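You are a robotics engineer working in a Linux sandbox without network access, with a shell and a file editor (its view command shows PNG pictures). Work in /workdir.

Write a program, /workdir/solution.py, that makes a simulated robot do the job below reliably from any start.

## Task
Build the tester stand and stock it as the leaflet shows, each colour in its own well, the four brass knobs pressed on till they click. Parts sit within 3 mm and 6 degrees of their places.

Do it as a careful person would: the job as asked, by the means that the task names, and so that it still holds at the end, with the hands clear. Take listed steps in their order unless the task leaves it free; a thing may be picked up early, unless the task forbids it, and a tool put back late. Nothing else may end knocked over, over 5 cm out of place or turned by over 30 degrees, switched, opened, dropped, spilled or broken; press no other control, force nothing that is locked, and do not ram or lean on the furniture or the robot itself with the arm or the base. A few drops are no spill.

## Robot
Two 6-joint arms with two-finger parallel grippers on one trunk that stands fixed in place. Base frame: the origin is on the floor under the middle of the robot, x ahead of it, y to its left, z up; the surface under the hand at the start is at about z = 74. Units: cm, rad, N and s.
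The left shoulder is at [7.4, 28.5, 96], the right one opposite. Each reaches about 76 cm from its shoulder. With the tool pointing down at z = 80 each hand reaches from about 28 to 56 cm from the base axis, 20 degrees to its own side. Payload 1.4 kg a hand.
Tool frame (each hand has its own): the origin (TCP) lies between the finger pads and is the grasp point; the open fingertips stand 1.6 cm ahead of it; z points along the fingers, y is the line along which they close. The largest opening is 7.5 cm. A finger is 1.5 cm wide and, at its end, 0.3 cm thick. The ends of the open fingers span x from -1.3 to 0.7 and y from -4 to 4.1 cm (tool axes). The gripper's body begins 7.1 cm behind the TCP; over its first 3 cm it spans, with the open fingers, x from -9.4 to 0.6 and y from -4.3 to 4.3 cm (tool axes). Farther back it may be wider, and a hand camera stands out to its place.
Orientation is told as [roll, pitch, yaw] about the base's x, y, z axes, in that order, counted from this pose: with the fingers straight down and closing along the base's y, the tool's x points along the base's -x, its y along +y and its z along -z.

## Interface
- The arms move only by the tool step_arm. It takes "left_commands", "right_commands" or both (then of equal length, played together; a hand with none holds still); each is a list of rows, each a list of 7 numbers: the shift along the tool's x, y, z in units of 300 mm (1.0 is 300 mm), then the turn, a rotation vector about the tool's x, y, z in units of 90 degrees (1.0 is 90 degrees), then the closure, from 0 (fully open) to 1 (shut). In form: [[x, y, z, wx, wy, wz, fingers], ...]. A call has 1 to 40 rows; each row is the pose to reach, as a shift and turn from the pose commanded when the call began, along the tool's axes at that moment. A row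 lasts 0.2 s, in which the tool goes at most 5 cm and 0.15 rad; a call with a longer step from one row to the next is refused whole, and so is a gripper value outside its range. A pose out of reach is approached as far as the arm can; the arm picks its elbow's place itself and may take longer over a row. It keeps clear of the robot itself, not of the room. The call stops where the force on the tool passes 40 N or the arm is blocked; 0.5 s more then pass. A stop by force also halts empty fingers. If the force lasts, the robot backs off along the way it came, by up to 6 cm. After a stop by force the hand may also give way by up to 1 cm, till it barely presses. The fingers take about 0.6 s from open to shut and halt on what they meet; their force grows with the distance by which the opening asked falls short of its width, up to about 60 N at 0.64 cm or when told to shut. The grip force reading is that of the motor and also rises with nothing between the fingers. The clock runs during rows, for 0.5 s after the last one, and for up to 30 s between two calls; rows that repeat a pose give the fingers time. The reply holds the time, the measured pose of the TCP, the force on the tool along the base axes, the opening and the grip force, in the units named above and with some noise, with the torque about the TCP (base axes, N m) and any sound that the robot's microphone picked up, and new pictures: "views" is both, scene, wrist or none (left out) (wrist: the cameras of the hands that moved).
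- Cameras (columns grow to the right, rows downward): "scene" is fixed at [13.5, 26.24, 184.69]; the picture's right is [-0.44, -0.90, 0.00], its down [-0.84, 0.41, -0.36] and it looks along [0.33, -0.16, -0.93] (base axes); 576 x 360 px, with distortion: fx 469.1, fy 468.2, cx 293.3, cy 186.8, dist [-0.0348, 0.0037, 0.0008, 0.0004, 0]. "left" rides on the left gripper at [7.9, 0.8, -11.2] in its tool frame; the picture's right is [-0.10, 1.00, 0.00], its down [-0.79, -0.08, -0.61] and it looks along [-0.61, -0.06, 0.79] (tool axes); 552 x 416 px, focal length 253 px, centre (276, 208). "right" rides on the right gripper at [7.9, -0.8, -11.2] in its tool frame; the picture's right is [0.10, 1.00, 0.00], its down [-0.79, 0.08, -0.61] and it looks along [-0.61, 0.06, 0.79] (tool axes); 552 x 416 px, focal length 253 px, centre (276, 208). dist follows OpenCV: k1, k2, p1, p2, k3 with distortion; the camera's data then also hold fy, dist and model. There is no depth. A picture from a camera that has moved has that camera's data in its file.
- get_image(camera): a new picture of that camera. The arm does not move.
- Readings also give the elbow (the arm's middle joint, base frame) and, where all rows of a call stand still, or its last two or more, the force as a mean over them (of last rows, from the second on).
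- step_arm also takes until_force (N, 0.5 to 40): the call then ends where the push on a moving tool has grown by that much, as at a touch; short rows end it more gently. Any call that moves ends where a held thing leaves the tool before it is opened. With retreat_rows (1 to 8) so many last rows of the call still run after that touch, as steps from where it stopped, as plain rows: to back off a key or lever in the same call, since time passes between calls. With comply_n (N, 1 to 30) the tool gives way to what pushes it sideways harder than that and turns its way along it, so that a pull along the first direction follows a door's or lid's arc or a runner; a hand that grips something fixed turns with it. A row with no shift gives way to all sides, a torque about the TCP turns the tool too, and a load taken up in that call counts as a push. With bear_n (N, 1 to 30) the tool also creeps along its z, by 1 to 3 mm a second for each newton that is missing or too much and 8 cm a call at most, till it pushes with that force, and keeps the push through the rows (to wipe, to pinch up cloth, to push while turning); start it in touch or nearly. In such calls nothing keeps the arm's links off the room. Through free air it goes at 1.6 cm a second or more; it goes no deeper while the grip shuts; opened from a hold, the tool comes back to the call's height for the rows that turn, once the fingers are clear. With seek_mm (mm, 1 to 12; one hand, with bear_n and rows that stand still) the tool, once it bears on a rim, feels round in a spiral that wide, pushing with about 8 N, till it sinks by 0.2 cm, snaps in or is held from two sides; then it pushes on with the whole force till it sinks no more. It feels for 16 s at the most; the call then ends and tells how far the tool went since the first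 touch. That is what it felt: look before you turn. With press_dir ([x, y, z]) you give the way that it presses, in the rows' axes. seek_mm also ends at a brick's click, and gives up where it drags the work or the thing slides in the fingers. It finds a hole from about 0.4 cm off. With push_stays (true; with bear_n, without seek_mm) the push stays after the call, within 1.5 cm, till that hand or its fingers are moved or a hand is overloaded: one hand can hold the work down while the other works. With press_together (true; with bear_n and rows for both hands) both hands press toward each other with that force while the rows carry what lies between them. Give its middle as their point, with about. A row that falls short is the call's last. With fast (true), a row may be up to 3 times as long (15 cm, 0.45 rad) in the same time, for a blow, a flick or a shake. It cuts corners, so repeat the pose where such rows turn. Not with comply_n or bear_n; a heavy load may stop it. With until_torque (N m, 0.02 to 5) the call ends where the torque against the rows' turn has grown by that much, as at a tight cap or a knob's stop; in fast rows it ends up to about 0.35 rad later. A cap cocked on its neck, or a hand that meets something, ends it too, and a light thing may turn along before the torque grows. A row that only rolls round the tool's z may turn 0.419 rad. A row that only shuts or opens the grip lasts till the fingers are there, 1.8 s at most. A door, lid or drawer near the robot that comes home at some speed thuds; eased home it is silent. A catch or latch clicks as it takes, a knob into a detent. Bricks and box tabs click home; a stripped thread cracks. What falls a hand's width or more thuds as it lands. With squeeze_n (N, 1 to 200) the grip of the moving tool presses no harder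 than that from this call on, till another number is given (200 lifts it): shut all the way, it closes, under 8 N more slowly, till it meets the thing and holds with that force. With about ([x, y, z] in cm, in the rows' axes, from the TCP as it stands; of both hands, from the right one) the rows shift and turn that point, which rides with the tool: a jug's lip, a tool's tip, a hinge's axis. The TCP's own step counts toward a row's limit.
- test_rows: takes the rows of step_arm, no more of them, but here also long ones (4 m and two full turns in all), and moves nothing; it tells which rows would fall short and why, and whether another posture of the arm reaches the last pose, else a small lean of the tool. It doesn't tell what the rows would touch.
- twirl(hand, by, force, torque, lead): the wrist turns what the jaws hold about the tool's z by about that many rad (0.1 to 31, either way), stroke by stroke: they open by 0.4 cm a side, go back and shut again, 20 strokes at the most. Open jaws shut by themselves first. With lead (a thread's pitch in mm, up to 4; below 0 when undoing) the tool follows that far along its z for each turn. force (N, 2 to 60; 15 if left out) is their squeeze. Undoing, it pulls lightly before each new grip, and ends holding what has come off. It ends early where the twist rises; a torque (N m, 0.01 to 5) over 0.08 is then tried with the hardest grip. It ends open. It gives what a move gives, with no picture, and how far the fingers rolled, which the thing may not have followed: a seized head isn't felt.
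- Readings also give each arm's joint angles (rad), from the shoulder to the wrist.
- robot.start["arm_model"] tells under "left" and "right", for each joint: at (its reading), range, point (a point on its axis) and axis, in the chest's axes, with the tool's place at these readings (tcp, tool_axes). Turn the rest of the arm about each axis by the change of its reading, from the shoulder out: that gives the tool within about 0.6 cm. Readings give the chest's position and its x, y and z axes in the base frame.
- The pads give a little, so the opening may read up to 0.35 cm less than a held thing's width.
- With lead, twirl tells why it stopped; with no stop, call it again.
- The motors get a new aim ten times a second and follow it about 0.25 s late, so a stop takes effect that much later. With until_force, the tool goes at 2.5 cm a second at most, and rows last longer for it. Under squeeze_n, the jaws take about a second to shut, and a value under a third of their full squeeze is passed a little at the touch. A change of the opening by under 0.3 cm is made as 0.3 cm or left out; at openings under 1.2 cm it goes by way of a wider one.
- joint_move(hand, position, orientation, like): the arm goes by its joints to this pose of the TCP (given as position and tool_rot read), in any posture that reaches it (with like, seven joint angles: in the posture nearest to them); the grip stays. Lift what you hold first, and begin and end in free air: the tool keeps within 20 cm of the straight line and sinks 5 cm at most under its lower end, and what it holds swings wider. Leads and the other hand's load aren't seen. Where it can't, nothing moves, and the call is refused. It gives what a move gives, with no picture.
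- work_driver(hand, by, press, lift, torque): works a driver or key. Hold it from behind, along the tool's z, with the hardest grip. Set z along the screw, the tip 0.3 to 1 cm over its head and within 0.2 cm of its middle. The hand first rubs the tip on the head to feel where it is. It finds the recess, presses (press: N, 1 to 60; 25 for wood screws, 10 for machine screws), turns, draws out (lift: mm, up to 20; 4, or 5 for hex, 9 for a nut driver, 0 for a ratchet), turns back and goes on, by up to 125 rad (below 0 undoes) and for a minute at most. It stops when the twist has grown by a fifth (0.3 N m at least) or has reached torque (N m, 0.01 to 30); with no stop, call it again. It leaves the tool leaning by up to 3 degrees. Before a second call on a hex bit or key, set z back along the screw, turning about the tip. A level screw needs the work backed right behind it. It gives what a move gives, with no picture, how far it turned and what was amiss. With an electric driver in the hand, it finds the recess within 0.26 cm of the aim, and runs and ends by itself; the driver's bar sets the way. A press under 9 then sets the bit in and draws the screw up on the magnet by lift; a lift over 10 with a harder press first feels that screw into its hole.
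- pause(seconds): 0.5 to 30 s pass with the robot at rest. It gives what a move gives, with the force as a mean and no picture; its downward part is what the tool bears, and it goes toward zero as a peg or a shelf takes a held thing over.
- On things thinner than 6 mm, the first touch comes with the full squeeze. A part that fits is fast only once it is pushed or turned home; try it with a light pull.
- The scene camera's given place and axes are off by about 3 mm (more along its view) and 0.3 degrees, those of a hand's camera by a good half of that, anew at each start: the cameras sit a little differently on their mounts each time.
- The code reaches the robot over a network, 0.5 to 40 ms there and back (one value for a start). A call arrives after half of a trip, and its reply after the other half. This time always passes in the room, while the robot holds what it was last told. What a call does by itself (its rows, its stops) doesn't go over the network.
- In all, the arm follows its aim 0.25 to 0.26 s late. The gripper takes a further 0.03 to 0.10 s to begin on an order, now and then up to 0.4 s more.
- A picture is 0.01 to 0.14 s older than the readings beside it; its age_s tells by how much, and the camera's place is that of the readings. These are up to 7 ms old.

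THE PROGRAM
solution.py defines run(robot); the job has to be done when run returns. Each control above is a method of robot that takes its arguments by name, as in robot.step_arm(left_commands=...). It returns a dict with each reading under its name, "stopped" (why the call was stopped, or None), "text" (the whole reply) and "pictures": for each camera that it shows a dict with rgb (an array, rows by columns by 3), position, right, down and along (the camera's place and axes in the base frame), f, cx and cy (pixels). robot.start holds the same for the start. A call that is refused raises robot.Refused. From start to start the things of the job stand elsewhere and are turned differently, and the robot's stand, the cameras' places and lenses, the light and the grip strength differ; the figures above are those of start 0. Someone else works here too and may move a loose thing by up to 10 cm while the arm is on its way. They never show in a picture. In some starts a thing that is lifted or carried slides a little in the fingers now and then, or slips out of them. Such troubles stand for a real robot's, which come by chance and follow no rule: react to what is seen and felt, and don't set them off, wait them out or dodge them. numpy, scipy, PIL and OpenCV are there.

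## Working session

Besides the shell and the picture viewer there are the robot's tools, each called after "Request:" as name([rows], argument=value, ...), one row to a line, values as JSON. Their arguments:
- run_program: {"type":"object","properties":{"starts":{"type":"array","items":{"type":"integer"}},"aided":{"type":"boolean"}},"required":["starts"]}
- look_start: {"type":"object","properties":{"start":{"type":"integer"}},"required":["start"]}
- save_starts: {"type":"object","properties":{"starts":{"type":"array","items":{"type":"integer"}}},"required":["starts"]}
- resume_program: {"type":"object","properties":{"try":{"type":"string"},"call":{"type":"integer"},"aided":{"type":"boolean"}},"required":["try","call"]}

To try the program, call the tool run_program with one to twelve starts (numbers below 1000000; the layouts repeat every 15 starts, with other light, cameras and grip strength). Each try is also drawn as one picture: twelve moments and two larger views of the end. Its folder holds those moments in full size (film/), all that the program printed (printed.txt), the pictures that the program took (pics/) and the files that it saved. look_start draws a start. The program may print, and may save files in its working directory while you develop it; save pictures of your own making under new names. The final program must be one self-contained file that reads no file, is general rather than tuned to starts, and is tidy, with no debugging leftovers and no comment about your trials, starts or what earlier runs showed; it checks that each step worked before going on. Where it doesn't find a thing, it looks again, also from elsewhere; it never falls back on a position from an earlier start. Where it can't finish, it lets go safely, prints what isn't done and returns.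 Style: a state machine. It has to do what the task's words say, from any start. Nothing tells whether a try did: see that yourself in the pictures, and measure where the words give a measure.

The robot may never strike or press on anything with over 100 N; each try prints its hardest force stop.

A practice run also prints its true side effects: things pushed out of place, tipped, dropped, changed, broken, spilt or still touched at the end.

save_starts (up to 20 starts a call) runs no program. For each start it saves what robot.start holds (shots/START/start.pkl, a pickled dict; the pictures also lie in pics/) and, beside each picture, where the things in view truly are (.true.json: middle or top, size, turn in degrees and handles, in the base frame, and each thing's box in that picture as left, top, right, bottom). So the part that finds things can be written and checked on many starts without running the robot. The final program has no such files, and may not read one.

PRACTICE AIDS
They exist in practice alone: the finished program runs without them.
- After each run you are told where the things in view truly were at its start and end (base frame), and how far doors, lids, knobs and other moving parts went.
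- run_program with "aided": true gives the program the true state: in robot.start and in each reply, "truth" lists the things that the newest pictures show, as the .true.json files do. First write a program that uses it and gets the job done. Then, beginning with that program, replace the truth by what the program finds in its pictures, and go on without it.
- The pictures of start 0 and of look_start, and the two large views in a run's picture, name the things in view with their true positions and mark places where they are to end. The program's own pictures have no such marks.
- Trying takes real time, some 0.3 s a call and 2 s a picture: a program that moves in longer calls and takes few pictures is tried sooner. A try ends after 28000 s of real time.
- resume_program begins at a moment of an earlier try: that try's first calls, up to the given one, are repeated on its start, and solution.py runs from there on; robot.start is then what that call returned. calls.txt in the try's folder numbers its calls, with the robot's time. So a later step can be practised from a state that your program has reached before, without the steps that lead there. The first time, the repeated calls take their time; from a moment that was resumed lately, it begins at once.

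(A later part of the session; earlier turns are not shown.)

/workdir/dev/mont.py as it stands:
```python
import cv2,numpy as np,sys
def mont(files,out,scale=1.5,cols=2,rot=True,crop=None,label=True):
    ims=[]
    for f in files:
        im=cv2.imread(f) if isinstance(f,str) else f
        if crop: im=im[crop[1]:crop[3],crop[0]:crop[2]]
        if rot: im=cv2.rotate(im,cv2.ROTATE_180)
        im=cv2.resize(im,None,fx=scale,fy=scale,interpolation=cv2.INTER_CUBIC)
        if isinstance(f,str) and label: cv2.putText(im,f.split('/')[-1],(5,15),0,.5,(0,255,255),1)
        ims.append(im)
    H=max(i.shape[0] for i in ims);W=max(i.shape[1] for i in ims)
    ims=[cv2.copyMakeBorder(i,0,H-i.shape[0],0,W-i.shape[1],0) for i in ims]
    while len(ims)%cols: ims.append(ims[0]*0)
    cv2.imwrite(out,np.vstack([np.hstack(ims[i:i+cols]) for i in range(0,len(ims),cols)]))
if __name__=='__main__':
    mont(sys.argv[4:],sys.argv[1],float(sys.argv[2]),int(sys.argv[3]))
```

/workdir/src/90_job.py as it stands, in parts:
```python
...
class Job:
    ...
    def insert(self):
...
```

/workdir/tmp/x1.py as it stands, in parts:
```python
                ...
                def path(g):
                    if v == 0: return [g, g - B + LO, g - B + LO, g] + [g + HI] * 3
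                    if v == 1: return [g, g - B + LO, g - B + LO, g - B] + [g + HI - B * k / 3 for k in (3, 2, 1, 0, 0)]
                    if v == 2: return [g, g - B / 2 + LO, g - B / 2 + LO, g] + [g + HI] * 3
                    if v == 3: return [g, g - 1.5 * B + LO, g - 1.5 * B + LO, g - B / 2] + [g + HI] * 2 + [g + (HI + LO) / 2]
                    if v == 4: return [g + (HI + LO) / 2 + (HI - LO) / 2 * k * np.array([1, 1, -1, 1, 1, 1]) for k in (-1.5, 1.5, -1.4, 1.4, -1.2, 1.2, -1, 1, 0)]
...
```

Request:
run_program(starts=[99,100,101,102,103,104,105,106,107,108,109,110], aided=false)

```text
start 99: the program ran to its end; ended at 1516 s after 820 calls; force stops 0; side effects: none; picture: runs/045_start99/film.png
truly, at the start (base frame, cm): tester stand base middle [45.5, -4.2, 75.2], turned -93.0 degrees; stepped side panel middle [65.5, 22.8, 80.2], turned -89.0 degrees; stepped side panel middle [65.7, 17.3, 80.2], turned -89.0 degrees; plain shelf middle [34.5, 32.1, 74.7], turned -110.0 degrees; slotted shelf middle [51.6, 28.2, 74.7], turned -80.0 degrees; name board middle [63.8, 33.1, 80.6], turned -89.0 degrees; pink tester middle [46.8, -30.0, 78.1], turned 112.0 degrees; purple tester middle [35.2, -24.7, 78.1], turned -90.0 degrees; red tester middle [47.8, -37.7, 78.1], turned 161.0 degrees; green tester middle [40.7, -36.6, 78.1], turned 7.0 degrees; orange tester middle [47.6, -23.9, 78.1], turned 50.0 degrees; blue tester middle [29.3, -19.4, 78.1], turned -74.0 degrees; blotter holder middle [61.6, -28.5, 78.8], turned -102.0 degrees; blotter holder middle [60.6, -32.9, 78.8], turned -102.0 degrees; blotter holder middle [59.7, -37.4, 78.8], turned -102.0 degrees; blotter holder middle [58.8, -41.8, 78.8], turned -102.0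 degrees
truly, at the end (base frame, cm): tester stand base middle [45.5, -4.2, 75.2], turned -93.0 degrees; stepped side panel middle [49.3, 8.1, 80.4], turned -93.0 degrees; stepped side panel middle [47.8, -16.9, 80.4], turned -93.0 degrees; plain shelf middle [45.6, -4.2, 80.1], turned -93.0 degrees; slotted shelf middle [51.3, -4.6, 84.5], turned -93.0 degrees; name board middle [53.2, -4.7, 90.3], turned -93.0 degrees; pink tester middle [46.0, 2.7, 84.0], turned 137.0 degrees; purple tester middle [45.6, -4.3, 84.0], turned -92.0 degrees; red tester middle [45.2, -11.2, 84.0], turned -178.0 degrees; green tester middle [50.9, 2.5, 88.4], turned 62.0 degrees; orange tester middle [50.5, -4.5, 88.4], turned 51.0 degrees; blue tester middle [50.2, -11.5, 88.4], turned -22.0 degrees; blotter holder middle [38.4, -13.8, 79.4], turned -91.0 degrees; blotter holder middle [38.6, -9.8, 79.4], turned -93.0 degrees; blotter holder middle [38.8, -5.8, 79.4], turned -92.0 degrees; blotter holder middle [39.1, -1.9, 79.4], turned -94.0 degrees
The stand is built and stocked.

start 100: the program ran to its end; ended at 1232 s after 643 calls; force stops 0; side effects: none; picture: runs/045_start100/film.png
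truly, at the start (base frame, cm): tester stand base middle [47.6, -3.8, 75.2], turned -96.0 degrees; stepped side panel middle [72.5, 19.9, 80.2], turned -88.0 degrees; stepped side panel middle [72.6, 14.4, 80.2], turned -88.0 degrees; plain shelf middle [37.0, 30.0, 74.7], turned -72.0 degrees; slotted shelf middle [55.8, 31.8, 74.7], turned -98.0 degrees; name board middle [70.6, 30.1, 80.6], turned -88.0 degrees; pink tester middle [47.8, -31.6, 78.1], turned 116.0 degrees; purple tester middle [31.0, -20.9, 78.1], turned -73.0 degrees; red tester middle [34.0, -38.6, 78.1], turned 168.0 degrees; green tester middle [31.6, -32.3, 78.1], turned -2.0 degrees; orange tester middle [43.8, -23.8, 78.1], turned 37.0 degrees; blue tester middle [41.0, -33.9, 78.1], turned -35.0 degrees; blotter holder middle [59.6, -24.1, 78.8], turned -84.0 degrees; blotter holder middle [60.1, -28.6, 78.8], turned -84.0 degrees; blotter holder middle [60.6, -33.1, 78.8], turned -84.0 degrees; blotter holder middle [61.1, -37.5, 78.8], turned -84.0 degrees
truly, at the end (base frame, cm): tester stand base middle [43.6, -3.0, 75.2], turned -74.0 degrees; stepped side panel middle [43.2, 9.8, 80.4], turned -74.0 degrees; stepped side panel middle [49.9, -14.2, 80.4], turned -74.0 degrees; plain shelf middle [43.7, -3.0, 80.1], turned -74.0 degrees; slotted shelf middle [49.2, -1.4, 84.5], turned -74.0 degrees; name board middle [51.0, -1.0, 90.3], turned -74.0 degrees; pink tester middle [41.9, 3.7, 84.0], turned 137.0 degrees; purple tester middle [43.7, -3.0, 84.0], turned -35.0 degrees; red tester middle [45.6, -9.8, 84.0], turned -121.0 degrees; green tester middle [46.6, 5.1, 88.4], turned 100.0 degrees; orange tester middle [48.5, -1.7, 88.4], turned 41.0 degrees; blue tester middle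 [50.4, -8.4, 88.4], turned -1.0 degrees; blotter holder middle [40.0, -14.4, 79.4], turned -76.0 degrees; blotter holder middle [38.9, -10.5, 79.4], turned -74.0 degrees; blotter holder middle [37.8, -6.7, 79.4], turned -76.0 degrees; blotter holder middle [36.8, -2.8, 79.4], turned -76.0 degrees
The stand is built and stocked.

start 101: the program ran to its end; ended at 1421 s after 731 calls; force stops 0; side effects: none; picture: runs/045_start101/film.png
truly, at the start (base frame, cm): tester stand base middle [51.4, -8.1, 75.2], turned -94.0 degrees; stepped side panel middle [66.8, 18.0, 80.2], turned -87.0 degrees; stepped side panel middle [67.1, 12.5, 80.2], turned -87.0 degrees; plain shelf middle [31.0, 23.4, 74.7], turned -107.0 degrees; slotted shelf middle [49.6, 26.6, 74.7], turned -87.0 degrees; name board middle [64.7, 28.2, 80.6], turned -87.0 degrees; pink tester middle [46.4, -35.6, 78.1], turned 120.0 degrees; purple tester middle [36.9, -30.2, 78.1], turned -89.0 degrees; red tester middle [50.3, -46.6, 78.1], turned 180.0 degrees; green tester middle [30.0, -31.1, 78.1], turned 16.0 degrees; orange tester middle [48.6, -29.1, 78.1], turned 81.0 degrees; blue tester middle [27.3, -23.1, 78.1], turned -3.0 degrees; blotter holder middle [62.9, -33.3, 78.8], turned -97.0 degrees; blotter holder middle [62.4, -37.8, 78.8], turned -97.0 degrees; blotter holder middle [61.8, -42.2, 78.8], turned -97.0 degrees; blotter holder middle [61.3, -46.7, 78.8], turned -97.0 degrees
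truly, at the end (base frame, cm): tester stand base middle [48.2, -7.2, 75.2], turned -81.0 degrees; stepped side panel middle [49.2, 5.6, 80.4], turned -81.0 degrees; stepped side panel middle [53.1, -19.0, 80.4], turned -81.0 degrees; plain shelf middle [48.2, -7.2, 80.1], turned -81.0 degrees; slotted shelf middle [53.9, -6.3, 84.5], turned -81.0 degrees; name board middle [55.8, -6.1, 90.3], turned -81.0 degrees; pink tester middle [47.1, -0.3, 84.0], turned 131.0 degrees; purple tester middle [48.2, -7.2, 84.0], turned -76.0 degrees; red tester middle [49.3, -14.1, 84.0], turned -138.0 degrees; green tester middle [52.2, 0.5, 88.4], turned 95.0 degrees; orange tester middle [53.1, -6.4, 88.4], turned 85.0 degrees; blue tester middle [54.2, -13.4, 88.4], turned -101.0 degrees; blotter holder middle [43.2, -18.1, 79.4], turned -81.0 degrees; blotter holder middle [42.5, -14.1, 79.4], turned -75.0 degrees; blotter holder middle [41.9, -10.2, 79.4], turned -82.0 degrees; blotter holder middle [41.3, -6.2, 79.4], turned -80.0 degrees
The stand is built and stocked.

start 102: the program ran to its end; ended at 1339 s after 693 calls; force stops 0; side effects: none; picture: runs/045_start102/film.png
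truly, at the start (base frame, cm): tester stand base middle [45.1, -3.2, 75.2], turned -100.0 degrees; stepped side panel middle [69.5, 22.2, 80.2], turned -86.0 degrees; stepped side panel middle [69.8, 16.7, 80.2], turned -86.0 degrees; plain shelf middle [35.6, 29.8, 74.7], turned -116.0 degrees; slotted shelf middle [50.3, 31.7, 74.7], turned -86.0 degrees; name board middle [67.4, 32.4, 80.6], turned -86.0 degrees; pink tester middle [46.5, -31.8, 78.1], turned 97.0 degrees; purple tester middle [33.7, -23.7, 78.1], turned -104.0 degrees; red tester middle [48.6, -36.6, 78.1], turned -179.0 degrees; green tester middle [30.3, -29.6, 78.1], turned 33.0 degrees; orange tester middle [42.4, -23.7, 78.1], turned 60.0 degrees; blue tester middle [40.7, -29.6, 78.1], turned -33.0 degrees; blotter holder middle [61.8, -26.8, 78.8], turned -104.0 degrees; blotter holder middle [60.7, -31.2, 78.8], turned -104.0 degrees; blotter holder middle [59.6, -35.6, 78.8], turned -104.0 degrees; blotter holder middle [58.5, -39.9, 78.8], turned -104.0 degrees
truly, at the end (base frame, cm): tester stand base middle [42.6, -3.2, 75.2], turned -92.0 degrees; stepped side panel middle [46.0, 9.2, 80.4], turned -92.0 degrees; stepped side panel middle [45.2, -15.8, 80.4], turned -92.0 degrees; plain shelf middle [42.7, -3.2, 80.1], turned -92.0 degrees; slotted shelf middle [48.3, -3.3, 84.5], turned -92.0 degrees; name board middle [50.2, -3.5, 90.3], turned -92.0 degrees; pink tester middle [42.9, 3.8, 84.0], turned 117.0 degrees; purple tester middle [42.7, -3.2, 84.0], turned -89.0 degrees; red tester middle [42.5, -10.2, 84.0], turned -159.0 degrees; green tester middle [47.8, 3.7, 88.4], turned 80.0 degrees; orange tester middle [47.5, -3.4, 88.4], turned 48.0 degrees; blue tester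 middle [47.3, -10.4, 88.4], turned -29.0 degrees; blotter holder middle [35.7, -13.0, 79.4], turned -91.0 degrees; blotter holder middle [35.8, -9.0, 79.4], turned -88.0 degrees; blotter holder middle [35.9, -5.0, 79.4], turned -89.0 degrees; blotter holder middle [36.0, -1.0, 79.4], turned -93.0 degrees
The stand is built and stocked.

start 103: the program ran to its end; ended at 1440 s after 746 calls; force stops 0; side effects: none; picture: runs/045_start103/film.png
truly, at the start (base frame, cm): tester stand base middle [48.3, -9.6, 75.2], turned -92.0 degrees; stepped side panel middle [66.3, 19.4, 80.2], turned -69.0 degrees; stepped side panel middle [68.3, 14.3, 80.2], turned -69.0 degrees; plain shelf middle [37.5, 26.0, 74.7], turned -103.0 degrees; slotted shelf middle [49.1, 24.5, 74.7], turned -90.0 degrees; name board middle [61.2, 28.5, 80.6], turned -69.0 degrees; pink tester middle [49.0, -35.7, 78.1], turned 89.0 degrees; purple tester middle [30.2, -28.3, 78.1], turned -87.0 degrees; red tester middle [46.4, -40.9, 78.1], turned 169.0 degrees; green tester middle [32.6, -33.5, 78.1], turned -27.0 degrees; orange tester middle [50.0, -29.7, 78.1], turned 72.0 degrees; blue tester middle [40.6, -37.3, 78.1], turned -60.0 degrees; blotter holder middle [62.6, -31.8, 78.8], turned -99.0 degrees; blotter holder middle [62.0, -36.3, 78.8], turned -99.0 degrees; blotter holder middle [61.3, -40.7, 78.8], turned -99.0 degrees; blotter holder middle [60.6, -45.2, 78.8], turned -99.0 degrees
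truly, at the end (base frame, cm): tester stand base middle [44.9, -10.1, 75.2], turned -78.0 degrees; stepped side panel middle [45.3, 2.8, 80.4], turned -78.0 degrees; stepped side panel middle [50.5, -21.7, 80.4], turned -78.0 degrees; plain shelf middle [45.1, -10.1, 80.1], turned -78.0 degrees; slotted shelf middle [50.6, -8.9, 84.5], turned -78.0 degrees; name board middle [52.4, -8.6, 90.3], turned -78.0 degrees; pink tester middle [43.6, -3.3, 84.0], turned 105.0 degrees; purple tester middle [45.0, -10.1, 84.0], turned 9.0 degrees; red tester middle [46.5, -16.9, 84.0], turned -152.0 degrees; green tester middle [48.4, -2.2, 88.4], turned 56.0 degrees; orange tester middle [49.8, -9.0, 88.4], turned 82.0 degrees; blue tester middle [51.3, -15.9, 88.4], turned -25.0 degrees; blotter holder middle [40.5, -21.2, 79.4], turned -79.0 degrees; blotter holder middle [39.7, -17.3, 79.4], turned -78.0 degrees; blotter holder middle [38.8, -13.4, 79.4], turned -78.0 degrees; blotter holder middle [38.0, -9.5, 79.4], turned -77.0 degrees
The stand is built and stocked.

start 104: the program ran to its end; ended at 1534 s after 800 calls; force stops 0; side effects: none; picture: runs/045_start104/film.png
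truly, at the start (base frame, cm): tester stand base middle [51.9, 1.6, 75.2], turned -78.0 degrees; stepped side panel middle [67.3, 30.7, 80.2], turned -68.0 degrees; stepped side panel middle [69.4, 25.6, 80.2], turned -68.0 degrees; plain shelf middle [31.7, 29.2, 74.7], turned -83.0 degrees; slotted shelf middle [48.7, 37.1, 74.7], turned -91.0 degrees; name board middle [62.0, 39.7, 80.6], turned -68.0 degrees; pink tester middle [46.0, -25.5, 78.1], turned 111.0 degrees; purple tester middle [32.5, -20.4, 78.1], turned -86.0 degrees; red tester middle [46.5, -33.5, 78.1], turned 156.0 degrees; green tester middle [30.9, -29.2, 78.1], turned 28.0 degrees; orange tester middle [46.0, -19.5, 78.1], turned 57.0 degrees; blue tester middle [38.9, -19.4, 78.1], turned -72.0 degrees; blotter holder middle [57.0, -22.2, 78.8], turned -82.0 degrees; blotter holder middle [57.6, -26.6, 78.8], turned -82.0 degrees; blotter holder middle [58.2, -31.1, 78.8], turned -82.0 degrees; blotter holder middle [58.8, -35.5, 78.8], turned -82.0 degrees
truly, at the end (base frame, cm): tester stand base middle [51.9, 1.6, 75.2], turned -78.0 degrees; stepped side panel middle [52.3, 14.5, 80.4], turned -78.0 degrees; stepped side panel middle [57.4, -10.0, 80.4], turned -78.0 degrees; plain shelf middle [52.0, 1.6, 80.1], turned -78.0 degrees; slotted shelf middle [57.4, 2.8, 84.5], turned -78.0 degrees; name board middle [59.3, 3.2, 90.3], turned -78.0 degrees; pink tester middle [50.6, 8.4, 84.0], turned 145.0 degrees; purple tester middle [52.0, 1.6, 84.0], turned -45.0 degrees; red tester middle [53.4, -5.2, 84.0], turned -169.0 degrees; green tester middle [55.3, 9.5, 88.4], turned 89.0 degrees; orange tester middle [56.7, 2.7, 88.4], turned 53.0 degrees; blue tester middle [58.2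, -4.2, 88.4], turned -109.0 degrees; blotter holder middle [47.5, -9.5, 79.4], turned -80.0 degrees; blotter holder middle [46.6, -5.6, 79.4], turned -78.0 degrees; blotter holder middle [45.8, -1.7, 79.4], turned -78.0 degrees; blotter holder middle [45.0, 2.2, 79.4], turned -79.0 degrees
The stand is built and stocked.

start 105: the program ran to its end; ended at 1313 s after 690 calls; force stops 0; side effects: none; picture: runs/045_start105/film.png
truly, at the start (base frame, cm): tester stand base middle [49.2, 1.0, 75.2], turned -96.0 degrees; stepped side panel middle [67.6, 29.9, 80.2], turned -75.0 degrees; stepped side panel middle [69.1, 24.6, 80.2], turned -75.0 degrees; plain shelf middle [32.0, 34.4, 74.7], turned -88.0 degrees; slotted shelf middle [52.0, 38.5, 74.7], turned -90.0 degrees; name board middle [63.4, 39.4, 80.6], turned -75.0 degrees; pink tester middle [46.4, -25.6, 78.1], turned 110.0 degrees; purple tester middle [37.1, -19.7, 78.1], turned -57.0 degrees; red tester middle [45.3, -32.1, 78.1], turned 172.0 degrees; green tester middle [37.8, -32.4, 78.1], turned 36.0 degrees; orange tester middle [48.3, -19.7, 78.1], turned 53.0 degrees; blue tester middle [36.7, -25.5, 78.1], turned -30.0 degrees; blotter holder middle [58.7, -21.5, 78.8], turned -91.0 degrees; blotter holder middle [58.6, -26.0, 78.8], turned -91.0 degrees; blotter holder middle [58.6, -30.5, 78.8], turned -91.0 degrees; blotter holder middle [58.5, -35.0, 78.8], turned -91.0 degrees
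truly, at the end (base frame, cm): tester stand base middle [46.5, 2.5, 75.2], turned -94.0 degrees; stepped side panel middle [50.3, 14.8, 80.4], turned -94.0 degrees; stepped side panel middle [48.7, -10.2, 80.4], turned -94.0 degrees; plain shelf middle [46.6, 2.5, 80.1], turned -93.0 degrees; slotted shelf middle [52.2, 2.2, 84.5], turned -94.0 degrees; name board middle [54.1, 2.0, 90.3], turned -94.0 degrees; pink tester middle [47.0, 9.5, 84.0], turned 142.0 degrees; purple tester middle [46.6, 2.5, 84.0], turned -50.0 degrees; red tester middle [46.1, -4.5, 84.0], turned -177.0 degrees; green tester middle [51.9, 9.3, 88.4], turned -4.0 degrees; orange tester middle [51.5, 2.2, 88.4], turned 42.0 degrees; blue tester middle [51.0, -4.8, 88.4], turned -69.0 degrees; blotter holder middle [39.3, -7.1, 79.4], turned -93.0 degrees; blotter holder middle [39.5, -3.1, 79.4], turned -93.0 degrees; blotter holder middle [39.8, 0.9, 79.4], turned -93.0 degrees; blotter holder middle [40.0, 4.9, 79.4], turned -95.0 degrees
The stand is built and stocked.

start 106: the program ran to its end; ended at 1531 s after 824 calls; force stops 0; side effects: none; picture: runs/045_start106/film.png
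truly, at the start (base frame, cm): tester stand base middle [49.9, -9.6, 75.2], turned -90.0 degrees; stepped side panel middle [62.5, 21.3, 80.2], turned -102.0 degrees; stepped side panel middle [61.4, 15.9, 80.2], turned -102.0 degrees; plain shelf middle [33.6, 26.1, 74.7], turned -63.0 degrees; slotted shelf middle [49.3, 24.5, 74.7], turned -86.0 degrees; name board middle [63.1, 31.6, 80.6], turned -102.0 degrees; pink tester middle [47.2, -36.9, 78.1], turned 98.0 degrees; purple tester middle [36.3, -21.9, 78.1], turned -87.0 degrees; red tester middle [49.5, -45.6, 78.1], turned 176.0 degrees; green tester middle [32.5, -34.5, 78.1], turned 31.0 degrees; orange tester middle [34.0, -28.7, 78.1], turned 46.0 degrees; blue tester middle [27.1, -23.9, 78.1], turned -60.0 degrees; blotter holder middle [61.9, -33.2, 78.8], turned -100.0 degrees; blotter holder middle [61.2, -37.6, 78.8], turned -100.0 degrees; blotter holder middle [60.4, -42.0, 78.8], turned -100.0 degrees; blotter holder middle [59.6, -46.5, 78.8], turned -100.0 degrees
truly, at the end (base frame, cm): tester stand base middle [46.2, -10.7, 75.2], turned -69.0 degrees; stepped side panel middle [44.6, 2.1, 80.4], turned -69.0 degrees; stepped side panel middle [53.4, -21.3, 80.4], turned -69.0 degrees; plain shelf middle [46.2, -10.7, 80.1], turned -69.0 degrees; slotted shelf middle [51.5, -8.7, 84.5], turned -69.0 degrees; name board middle [53.3, -8.1, 90.3], turned -69.0 degrees; pink tester middle [43.8, -4.2, 84.0], turned 121.0 degrees; purple tester middle [46.2, -10.7, 84.0], turned -81.0 degrees; red tester middle [48.7, -17.3, 84.0], turned -159.0 degrees; green tester middle [48.3, -2.4, 88.4], turned 120.0 degrees; orange tester middle [50.8, -8.9, 88.4], turned 1.0 degrees; blue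 tester middle [53.3, -15.4, 88.4], turned -131.0 degrees; blotter holder middle [43.5, -22.4, 79.4], turned -69.0 degrees; blotter holder middle [42.1, -18.6, 79.4], turned -68.0 degrees; blotter holder middle [40.7, -14.9, 79.4], turned -69.0 degrees; blotter holder middle [39.3, -11.2, 79.4], turned -68.0 degrees
The stand is built and stocked.

start 107: the program ran to its end; ended at 1518 s after 799 calls; force stops 0; side effects: none; picture: runs/045_start107/film.png
truly, at the start (base frame, cm): tester stand base middle [46.2, 0.9, 75.2], turned -83.0 degrees; stepped side panel middle [63.9, 29.4, 80.2], turned -79.0 degrees; stepped side panel middle [65.0, 24.0, 80.2], turned -79.0 degrees; plain shelf middle [28.4, 34.0, 74.7], turned -118.0 degrees; slotted shelf middle [49.0, 36.6, 74.7], turned -90.0 degrees; name board middle [60.5, 39.2, 80.6], turned -79.0 degrees; pink tester middle [48.1, -25.4, 78.1], turned 112.0 degrees; purple tester middle [33.4, -20.3, 78.1], turned -86.0 degrees; red tester middle [51.2, -36.9, 78.1], turned -168.0 degrees; green tester middle [29.4, -32.5, 78.1], turned -13.0 degrees; orange tester middle [48.1, -19.2, 78.1], turned 75.0 degrees; blue tester middle [41.6, -22.1, 78.1], turned -40.0 degrees; blotter holder middle [61.4, -21.6, 78.8], turned -87.0 degrees; blotter holder middle [61.6, -26.1, 78.8], turned -87.0 degrees; blotter holder middle [61.9, -30.6, 78.8], turned -87.0 degrees; blotter holder middle [62.2, -35.1, 78.8], turned -87.0 degrees
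truly, at the end (base frame, cm): tester stand base middle [46.2, 0.9, 75.2], turned -83.0 degrees; stepped side panel middle [47.8, 13.7, 80.4], turned -83.0 degrees; stepped side panel middle [50.7, -11.1, 80.4], turned -83.0 degrees; plain shelf middle [46.3, 1.0, 80.1], turned -83.0 degrees; slotted shelf middle [51.9, 1.6, 84.5], turned -83.0 degrees; name board middle [53.8, 1.8, 90.3], turned -83.0 degrees; pink tester middle [45.5, 7.8, 84.0], turned 146.0 degrees; purple tester middle [46.2, 0.9, 84.0], turned -52.0 degrees; red tester middle [47.1, -6.0, 84.0], turned -153.0 degrees; green tester middle [50.5, 8.4, 88.4], turned 42.0 degrees; orange tester middle [51.2, 1.5, 88.4], turned 67.0 degrees; blue tester middle [52.1, -5.5, 88.4], turned -47.0 degrees; blotter holder middle [40.8, -9.8, 79.4], turned -82.0 degrees; blotter holder middle [40.4, -5.9, 79.4], turned -81.0 degrees; blotter holder middle [39.9, -1.9, 79.4], turned -84.0 degrees; blotter holder middle [39.4, 2.1, 79.4], turned -83.0 degrees
The stand is built and stocked.

start 108: the program ran to its end; ended at 1390 s after 730 calls; force stops 0; side effects: none; picture: runs/045_start108/film.png
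truly, at the start (base frame, cm): tester stand base middle [50.6, -7.6, 75.2], turned -92.0 degrees; stepped side panel middle [67.1, 17.4, 80.2], turned -80.0 degrees; stepped side panel middle [68.1, 12.0, 80.2], turned -80.0 degrees; plain shelf middle [34.5, 25.5, 74.7], turned -117.0 degrees; slotted shelf middle [50.6, 27.0, 74.7], turned -80.0 degrees; name board middle [63.9, 27.3, 80.6], turned -80.0 degrees; pink tester middle [48.7, -35.1, 78.1], turned 96.0 degrees; purple tester middle [34.3, -22.8, 78.1], turned -94.0 degrees; red tester middle [46.3, -42.0, 78.1], turned 165.0 degrees; green tester middle [28.6, -36.4, 78.1], turned -14.0 degrees; orange tester middle [45.6, -27.8, 78.1], turned 64.0 degrees; blue tester middle [42.9, -35.8, 78.1], turned -68.0 degrees; blotter holder middle [58.9, -32.3, 78.8], turned -88.0 degrees; blotter holder middle [59.0, -36.8, 78.8], turned -88.0 degrees; blotter holder middle [59.2, -41.3, 78.8], turned -88.0 degrees; blotter holder middle [59.3, -45.8, 78.8], turned -88.0 degrees
truly, at the end (base frame, cm): tester stand base middle [47.9, -7.4, 75.2], turned -84.0 degrees; stepped side panel middle [49.6, 5.4, 80.4], turned -84.0 degrees; stepped side panel middle [52.2, -19.5, 80.4], turned -84.0 degrees; plain shelf middle [48.0, -7.4, 80.1], turned -84.0 degrees; slotted shelf middle [53.5, -6.8, 84.5], turned -84.0 degrees; name board middle [55.5, -6.6, 90.3], turned -84.0 degrees; pink tester middle [47.2, -0.5, 84.0], turned 139.0 degrees; purple tester middle [47.9, -7.4, 84.0], turned -101.0 degrees; red tester middle [48.6, -14.4, 84.0], turned -159.0 degrees; green tester middle [52.1, 0.1, 88.4], turned 90.0 degrees; orange tester middle [52.8, -6.8, 88.4], turned 69.0 degrees; blue tester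 middle [53.5, -13.8, 88.4], turned -51.0 degrees; blotter holder middle [42.3, -18.0, 79.4], turned -83.0 degrees; blotter holder middle [42.0, -14.0, 79.4], turned -83.0 degrees; blotter holder middle [41.5, -10.0, 79.4], turned -85.0 degrees; blotter holder middle [41.1, -6.1, 79.4], turned -84.0 degrees
The stand is built and stocked.

start 109: the program ran to its end; ended at 2335 s after 1223 calls; force stops 0; side effects: none; picture: runs/045_start109/film.png
truly, at the start (base frame, cm): tester stand base middle [48.7, -2.8, 75.2], turned -83.0 degrees; stepped side panel middle [70.9, 24.3, 80.2], turned -71.0 degrees; stepped side panel middle [72.8, 19.1, 80.2], turned -71.0 degrees; plain shelf middle [39.9, 32.1, 74.7], turned -99.0 degrees; slotted shelf middle [51.3, 30.6, 74.7], turned -94.0 degrees; name board middle [66.1, 33.5, 80.6], turned -71.0 degrees; pink tester middle [34.8, -23.6, 78.1], turned 103.0 degrees; purple tester middle [39.9, -24.8, 78.1], turned -84.0 degrees; red tester middle [49.3, -32.7, 78.1], turned 173.0 degrees; green tester middle [31.2, -35.2, 78.1], turned -4.0 degrees; orange tester middle [51.5, -27.0, 78.1], turned 51.0 degrees; blue tester middle [37.8, -31.7, 78.1], turned -13.0 degrees; blotter holder middle [62.0, -27.1, 78.8], turned -86.0 degrees; blotter holder middle [62.3, -31.6, 78.8], turned -86.0 degrees; blotter holder middle [62.6, -36.1, 78.8], turned -86.0 degrees; blotter holder middle [62.9, -40.6, 78.8], turned -86.0 degrees
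truly, at the end (base frame, cm): tester stand base middle [45.3, -3.8, 75.2], turned -71.0 degrees; stepped side panel middle [44.2, 8.9, 80.4], turned -71.0 degrees; stepped side panel middle [52.2, -14.7, 80.4], turned -71.0 degrees; plain shelf middle [41.8, 2.7, 79.7], turned -54.0 degrees; slotted shelf middle [50.8, -2.1, 84.5], turned -71.0 degrees; name board middle [52.6, -1.5, 90.4], turned -71.0 degrees; pink tester middle [30.2, -5.0, 78.1], turned -175.0 degrees; purple tester middle [33.2, -14.0, 78.1], turned -58.0 degrees; red tester middle [50.9, -22.9, 78.1], turned 176.0 degrees; green tester middle [47.8, 4.3, 88.4], turned 99.0 degrees; orange tester middle [50.1, -2.3, 88.4], turned 71.0 degrees; blue tester middle [52.3, -8.9, 88.4], turned 50.0 degrees; blotter holder middle [42.3, -15.4, 79.4], turned -71.0 degrees; blotter holder middle [41.0, -11.6, 79.4], turned -71.0 degrees; blotter holder middle [39.7, -7.8, 79.4], turned -71.0 degrees; blotter holder middle [38.4, -4.0, 79.4], turned -71.0 degrees
Giving up: can't get a good hold of the pink tester.
Giving up: can't get a good hold of the purple tester.
Giving up: can't get a good hold of the red tester.
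Not done: the pink tester, the purple tester, the red tester.

start 110: the program ran to its end; ended at 1394 s after 729 calls; force stops 0; side effects: none; picture: runs/045_start110/film.png
truly, at the start (base frame, cm): tester stand base middle [52.6, -3.5, 75.2], turned -86.0 degrees; stepped side panel middle [68.7, 24.1, 80.2], turned -67.0 degrees; stepped side panel middle [70.9, 19.0, 80.2], turned -67.0 degrees; plain shelf middle [31.6, 19.2, 74.7], turned -93.0 degrees; slotted shelf middle [49.1, 28.6, 74.7], turned -89.0 degrees; name board middle [63.3, 32.9, 80.6], turned -67.0 degrees; pink tester middle [46.8, -30.1, 78.1], turned 127.0 degrees; purple tester middle [31.4, -20.6, 78.1], turned -100.0 degrees; red tester middle [47.6, -38.5, 78.1], turned 154.0 degrees; green tester middle [37.2, -24.4, 78.1], turned 22.0 degrees; orange tester middle [46.7, -24.3, 78.1], turned 66.0 degrees; blue tester middle [31.9, -31.6, 78.1], turned -19.0 degrees; blotter holder middle [62.6, -25.7, 78.8], turned -110.0 degrees; blotter holder middle [61.0, -29.9, 78.8], turned -110.0 degrees; blotter holder middle [59.5, -34.1, 78.8], turned -110.0 degrees; blotter holder middle [58.0, -38.3, 78.8], turned -110.0 degrees
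truly, at the end (base frame, cm): tester stand base middle [50.3, -4.4, 75.2], turned -78.0 degrees; stepped side panel middle [50.7, 8.4, 80.4], turned -78.0 degrees; stepped side panel middle [55.9, -16.0, 80.4], turned -78.0 degrees; plain shelf middle [50.5, -4.5, 80.1], turned -78.0 degrees; slotted shelf middle [55.9, -3.2, 84.5], turned -78.0 degrees; name board middle [57.8, -2.8, 90.3], turned -78.0 degrees; pink tester middle [48.9, 2.4, 84.0], turned 161.0 degrees; purple tester middle [50.5, -4.4, 84.0], turned -72.0 degrees; red tester middle [51.9, -11.3, 84.0], turned -175.0 degrees; green tester middle [53.8, 3.5, 88.4], turned 80.0 degrees; orange tester middle [55.3, -3.3, 88.4], turned 73.0 degrees; blue tester middle [56.7, -10.1, 88.4], turned 78.0 degrees; blotter holder middle [46.0, -15.5, 79.4], turned -77.0 degrees; blotter holder middle [45.2, -11.6, 79.4], turned -77.0 degrees; blotter holder middle [44.3, -7.8, 79.4], turned -77.0 degrees; blotter holder middle [43.4, -3.8, 79.4], turned -81.0 degrees
The stand is built and stocked.
```

View /workdir/runs/045_start109/film.png

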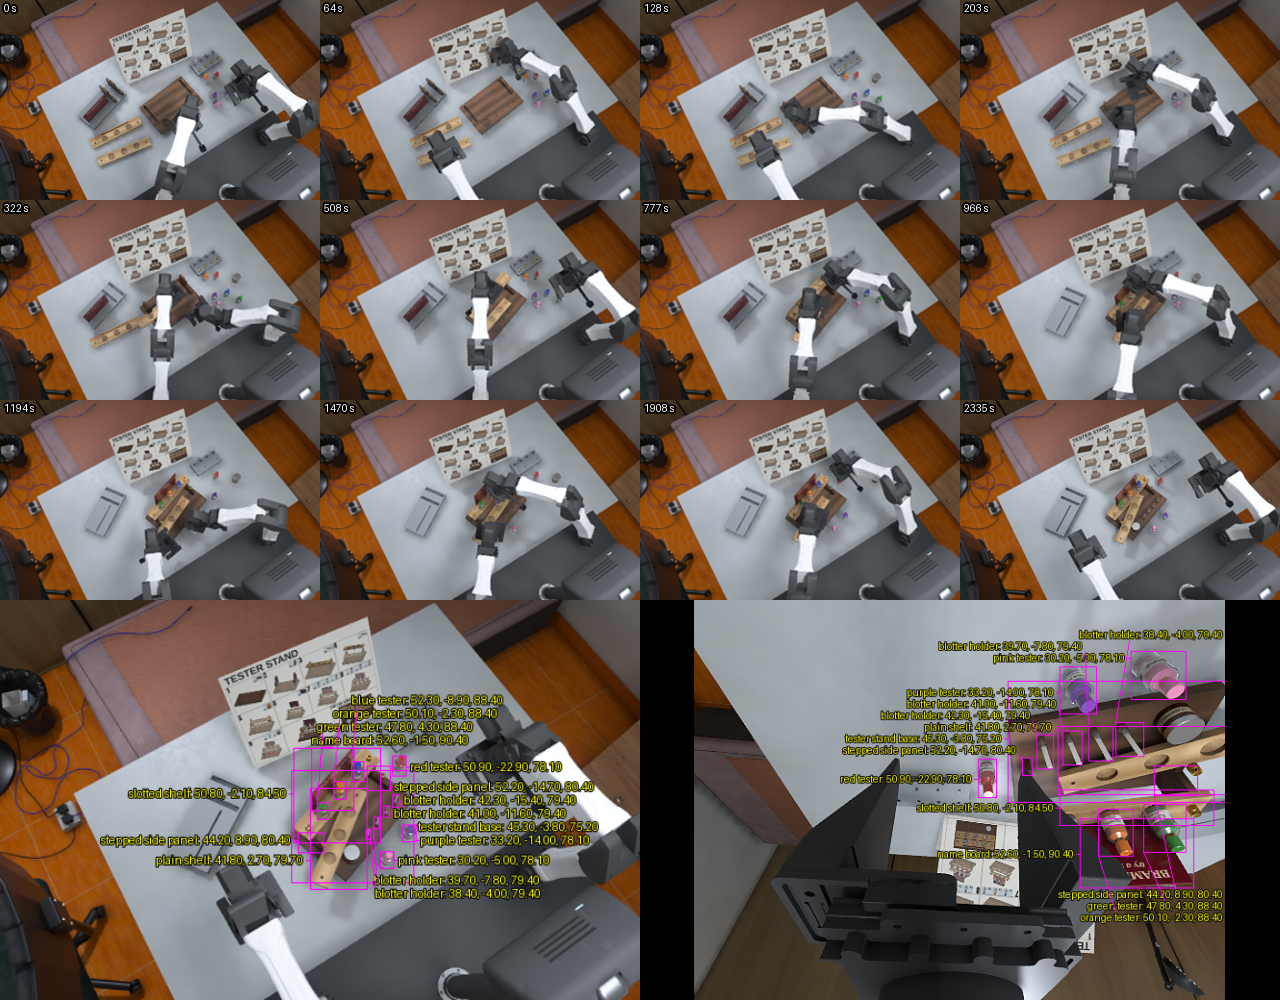

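```bash
cd /workdir; cp -r src src_045; ls runs/045_start109; head -5 runs/045_start109/calls.txt; ls runs/045_start109/pics | head -150 | tr '\n' ' '
```

```text
calls.txt
film
film.png
pics
printed.txt
solution.py
1 0.8 s joint_move
2 4.5 s step_arm
3 5.3 s joint_move
4 7.5 s step_arm
5 8.2 s step_arm
000_left.json 000_left.png 000_right.json 000_right.png 000_scene.json 000_scene.png 006_left.json 006_left.png 006_right.json 006_right.png 010_left.json 010_left.png 010_right.json 010_right.png 013_left.json 013_left.png 015_left.json 015_left.png 018_left.json 018_left.png 022_right.json 022_right.png 025_right.json 025_right.png 027_right.json 027_right.png 032_right.json 032_right.png 035_left.json 035_left.png 039_left.json 039_left.png 043_left.json 043_left.png 048_left.json 048_left.png 048_right.json 048_right.png 055_left.json 055_left.png 055_right.json 055_right.png 062_left.json 062_left.png 062_right.json 062_right.png 067_left.json 067_left.png 067_right.json 067_right.png 072_right.json 072_right.png 075_right.json 075_right.png 079_right.json 079_right.png 083_left.json 083_left.png 083_right.json 083_right.png 088_left.json 088_left.png 088_right.json 088_right.png 092_left.json 092_left.png 092_right.json 092_right.png 098_left.json 098_left.png 098_right.json 098_right.png 1002_right.json 1002_right.png 1005_left.json 1005_left.png 1005_right.json 1005_right.png 1008_left.json 1008_left.png 1008_right.json 1008_right.png 1011_left.json 1011_left.png 1011_right.json 1011_right.png 1014_left.json 1014_left.png 1014_right.json 1014_right.png 1018_left.json 1018_left.png 1018_right.json 1018_right.png 1021_left.json 1021_left.png 1021_right.json 1021_right.png 1023_left.json 1023_left.png 1023_right.json 1023_right.png 1027_left.json 1027_left.png 1027_right.json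 1027_right.png 1037_left.json 1037_left.png 1037_right.json 1037_right.png 103_left.json 103_left.png 103_right.json 103_right.png 1041_left.json 1041_left.png 1041_right.json 1041_right.png 1043_right.json 1043_right.png 1046_right.json 1046_right.png 1049_right.json 1049_right.png 1052_left.json 1052_left.png 1052_right.json 1052_right.png 1055_left.json 1055_left.png 1055_right.json 1055_right.png 1058_left.json 1058_left.png 1058_right.json 1058_right.png 1061_left.json 1061_left.png 1061_right.json 1061_right.png 1064_left.json 1064_left.png 1064_right.json 1064_right.png 1067_left.json 1067_left.png 1067_right.json 1067_right.png 1069_left.json 1069_left.png 
```

```bash
cd /workdir; ls runs/045_start109/film; cat tmp/mm.py; ls runs/045_start109/pics/*.png | xargs -n1 basename | sed 's/.png//; s/_left/l/; s/_right/r/' | sort -n | head -190 | tr '\n' ' '; sed -n '120,260p' runs/045_start109/calls.txt | awk '{printf "%s:%s ", $1,$2}'
```

```text
00_0s.png
01_64s.png
02_128s.png
03_203s.png
04_322s.png
05_508s.png
06_777s.png
07_966s.png
08_1194s.png
09_1470s.png
10_1908s.png
11_2335s.png
import sys,glob
sys.path.insert(0,'/workdir/dev')
from mont import mont
F=[]
for a in sys.argv[3:]:
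    run,n=a.split(':'); F+=sorted(glob.glob(f'/workdir/runs/{run}/o{int(n[:-1]):04d}{n[-1]}.jpg'))
mont(F,'/workdir/tmp/m.png',float(sys.argv[1]),int(sys.argv[2]))
000_scene 000l 000r 006l 006r 010l 010r 013l 015l 018l 022r 025r 027r 032r 035l 039l 043l 048l 048r 055l 055r 062l 062r 067l 067r 072r 075r 079r 083l 083r 088l 088r 092l 092r 098l 098r 103l 103r 106l 109l 113l 117l 117r 120l 120r 127l 127r 131l 131r 134l 136l 139r 141r 143l 146l 149l 162l 166l 169l 172l 177l 177r 183l 183r 189l 189r 210l 210r 214l 214r 217r 219r 221r 224r 227l 229l 242l 254l 268l 271l 279l 282l 287l 287r 291l 291r 299l 299r 304l 304r 307r 310r 313r 317l 317r 323l 323r 331l 331r 338l 338r 340r 343r 346r 350l 350r 354l 354r 361l 361r 368l 368r 370r 374r 377r 381l 381r 385l 385r 394l 394r 402l 402r 404r 407r 411r 414l 414r 417l 417r 436l 436r 442l 442r 444l 447l 459l 462l 466l 469l 473l 473r 477l 477r 480l 480r 487l 487r 491l 491r 493r 497r 500r 505l 505r 508l 508r 510l 510r 517l 517r 521l 521r 523r 526r 529r 533l 533r 537l 537r 544l 544r 548l 548r 550r 553r 556r 559l 559r 562l 562r 579l 579r 583l 583r 585r 589r 592r 596l 596r 120:267.6 121:268.8 122:269.9 123:271.1 124:272.2 125:273.4 126:274.5 127:275.6 128:276.4 129:277.5 130:279.7 131:280.4 132:289.6 133:291.7 134:292.4 135:294.7 136:296.7 137:297.4 138:299.5 139:301.0 140:301.8 141:305.5 142:312.4 143:317.1 144:317.9 145:320.2 146:321.6 147:323.5 148:325.5 149:326.2 150:328.8 151:330.8 152:332.7 153:334.7 154:336.6 155:337.4 156:338.9 157:339.9 158:340.8 159:345.4 160:346.4 161:347.6 162:348.7 163:349.9 164:351.0 165:352.1 166:353.2 167:354.1 168:355.1 169:356.0 170:357.1 171:361.6 172:366.2 173:367.0 174:367.7 175:369.5 176:370.9 177:372.8 178:373.6 179:378.0 180:378.7 181:382.2 182:382.9 183:387.2 184:387.9 185:393.8 186:396.8 187:397.5 188:402.4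 189:403.1 190:407.2 191:408.0 192:410.5 193:412.4 194:414.4 195:416.3 196:418.3 197:420.3 198:422.2 199:424.2 200:426.1 201:428.1 202:430.0 203:430.8 204:433.0 205:435.0 206:437.0 207:438.9 208:440.9 209:442.8 210:444.8 211:446.8 212:448.7 213:450.7 214:451.4 215:453.4 216:454.6 217:455.7 218:457.0 219:458.1 220:459.3 221:460.4 222:462.1 223:463.3 224:464.4 225:465.5 226:466.6 227:468.8 228:469.5 229:477.8 230:478.5 231:480.8 232:482.8 233:484.8 234:486.7 235:488.7 236:490.6 237:492.6 238:493.4 239:495.4 240:496.9 241:497.7 242:501.4 243:508.4 244:512.0 245:512.7 246:516.2 247:517.5 248:519.6 249:520.3 250:523.2 251:524.1 252:525.1 253:526.0 254:527.1 255:528.1 256:528.9 257:529.6 258:532.5 259:533.8 260:535.8 
```

```bash
cd /workdir; cat > tmp/pp.py <<'EOF'
import sys,glob,cv2
sys.path.insert(0,'/workdir/dev')
from mont import mont
run=sys.argv[3]; out=[]
for a in sys.argv[4:]:
    f=f"/workdir/runs/{run}/pics/{a[:-1].zfill(3)}_{'left' if a[-1]=='l' else 'right'}.png"
    im=cv2.rotate(cv2.imread(f),cv2.ROTATE_180); cv2.putText(im,a,(5,25),0,.9,(0,255,255),2); out.append(im)
mont(out,'/workdir/tmp/m.png',float(sys.argv[1]),int(sys.argv[2]),rot=False)
EOF
python3 tmp/pp.py 0.7 4 045_start109 109l 113l 117l 117r 120l 120r 127l 127r 131l 131r 134l 136l 139r 141r 143l 146l
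```

```text
(no output)
```

View /workdir/tmp/m.png

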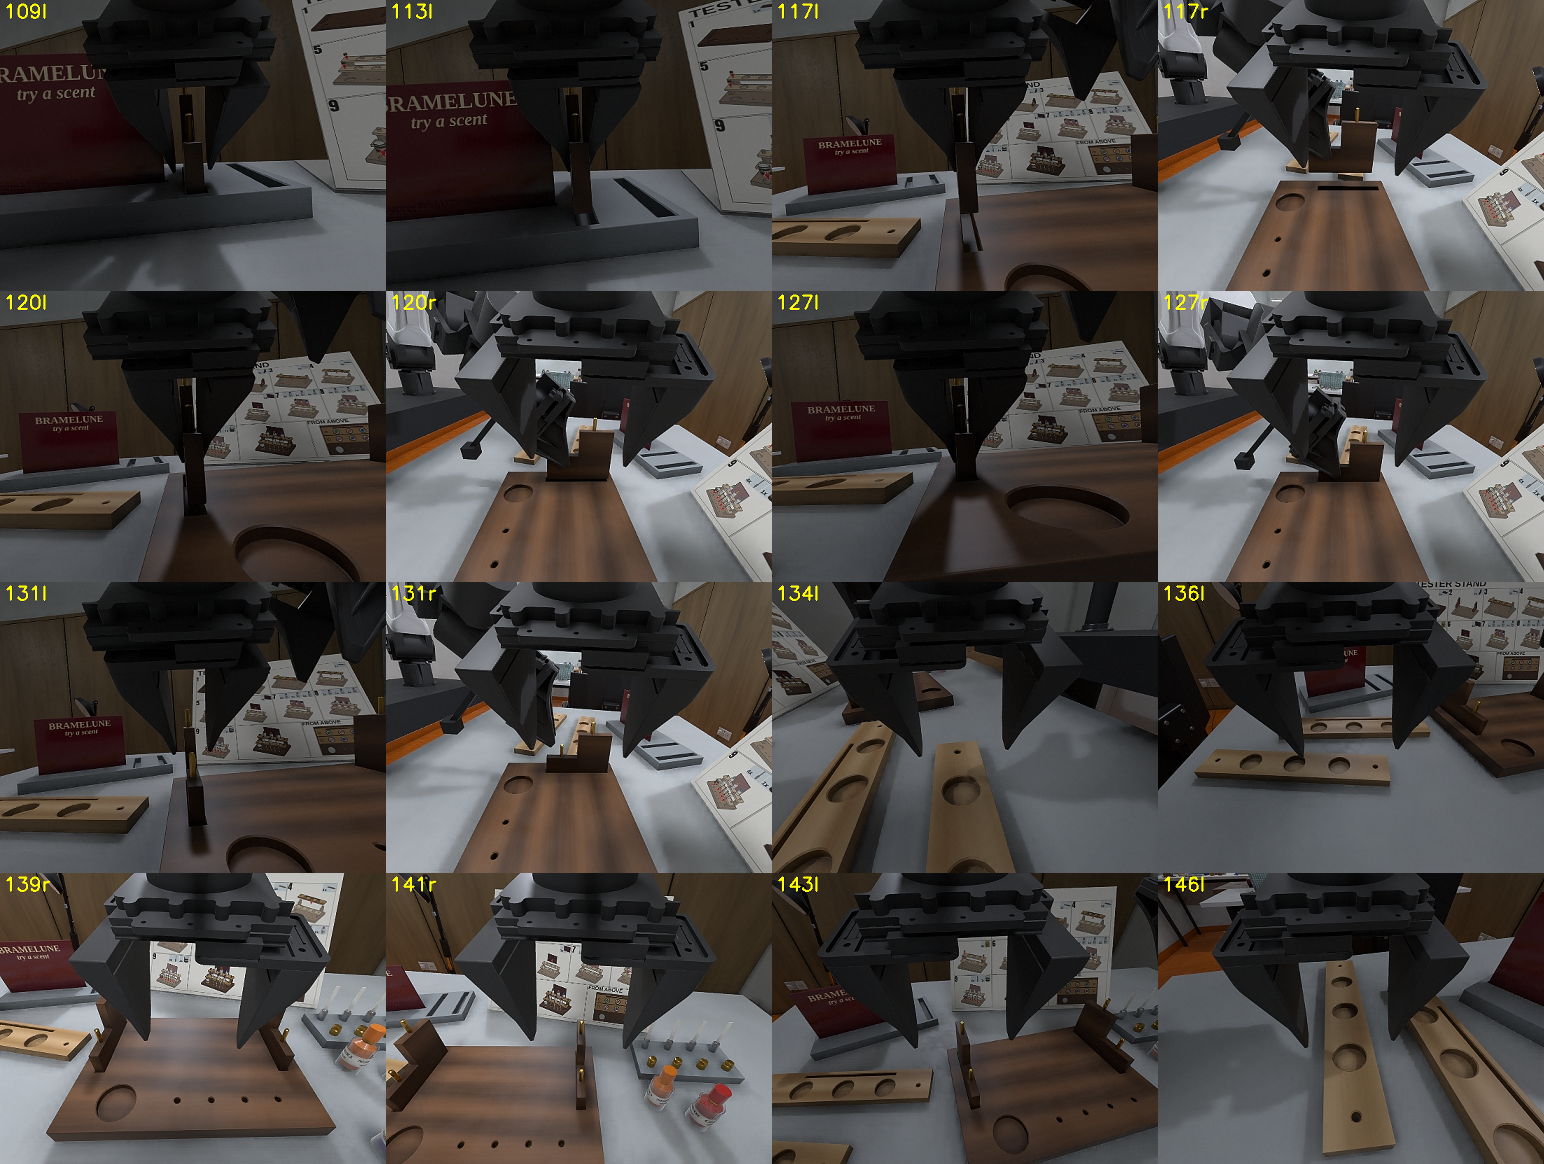

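```bash
cd /workdir; python3 tmp/pp.py 0.7 4 045_start109 149l 162l 166l 169l 172l 177l 177r 183l 183r 189l 189r 210l 210r 214l 214r 217r
```

```text
(no output)
```

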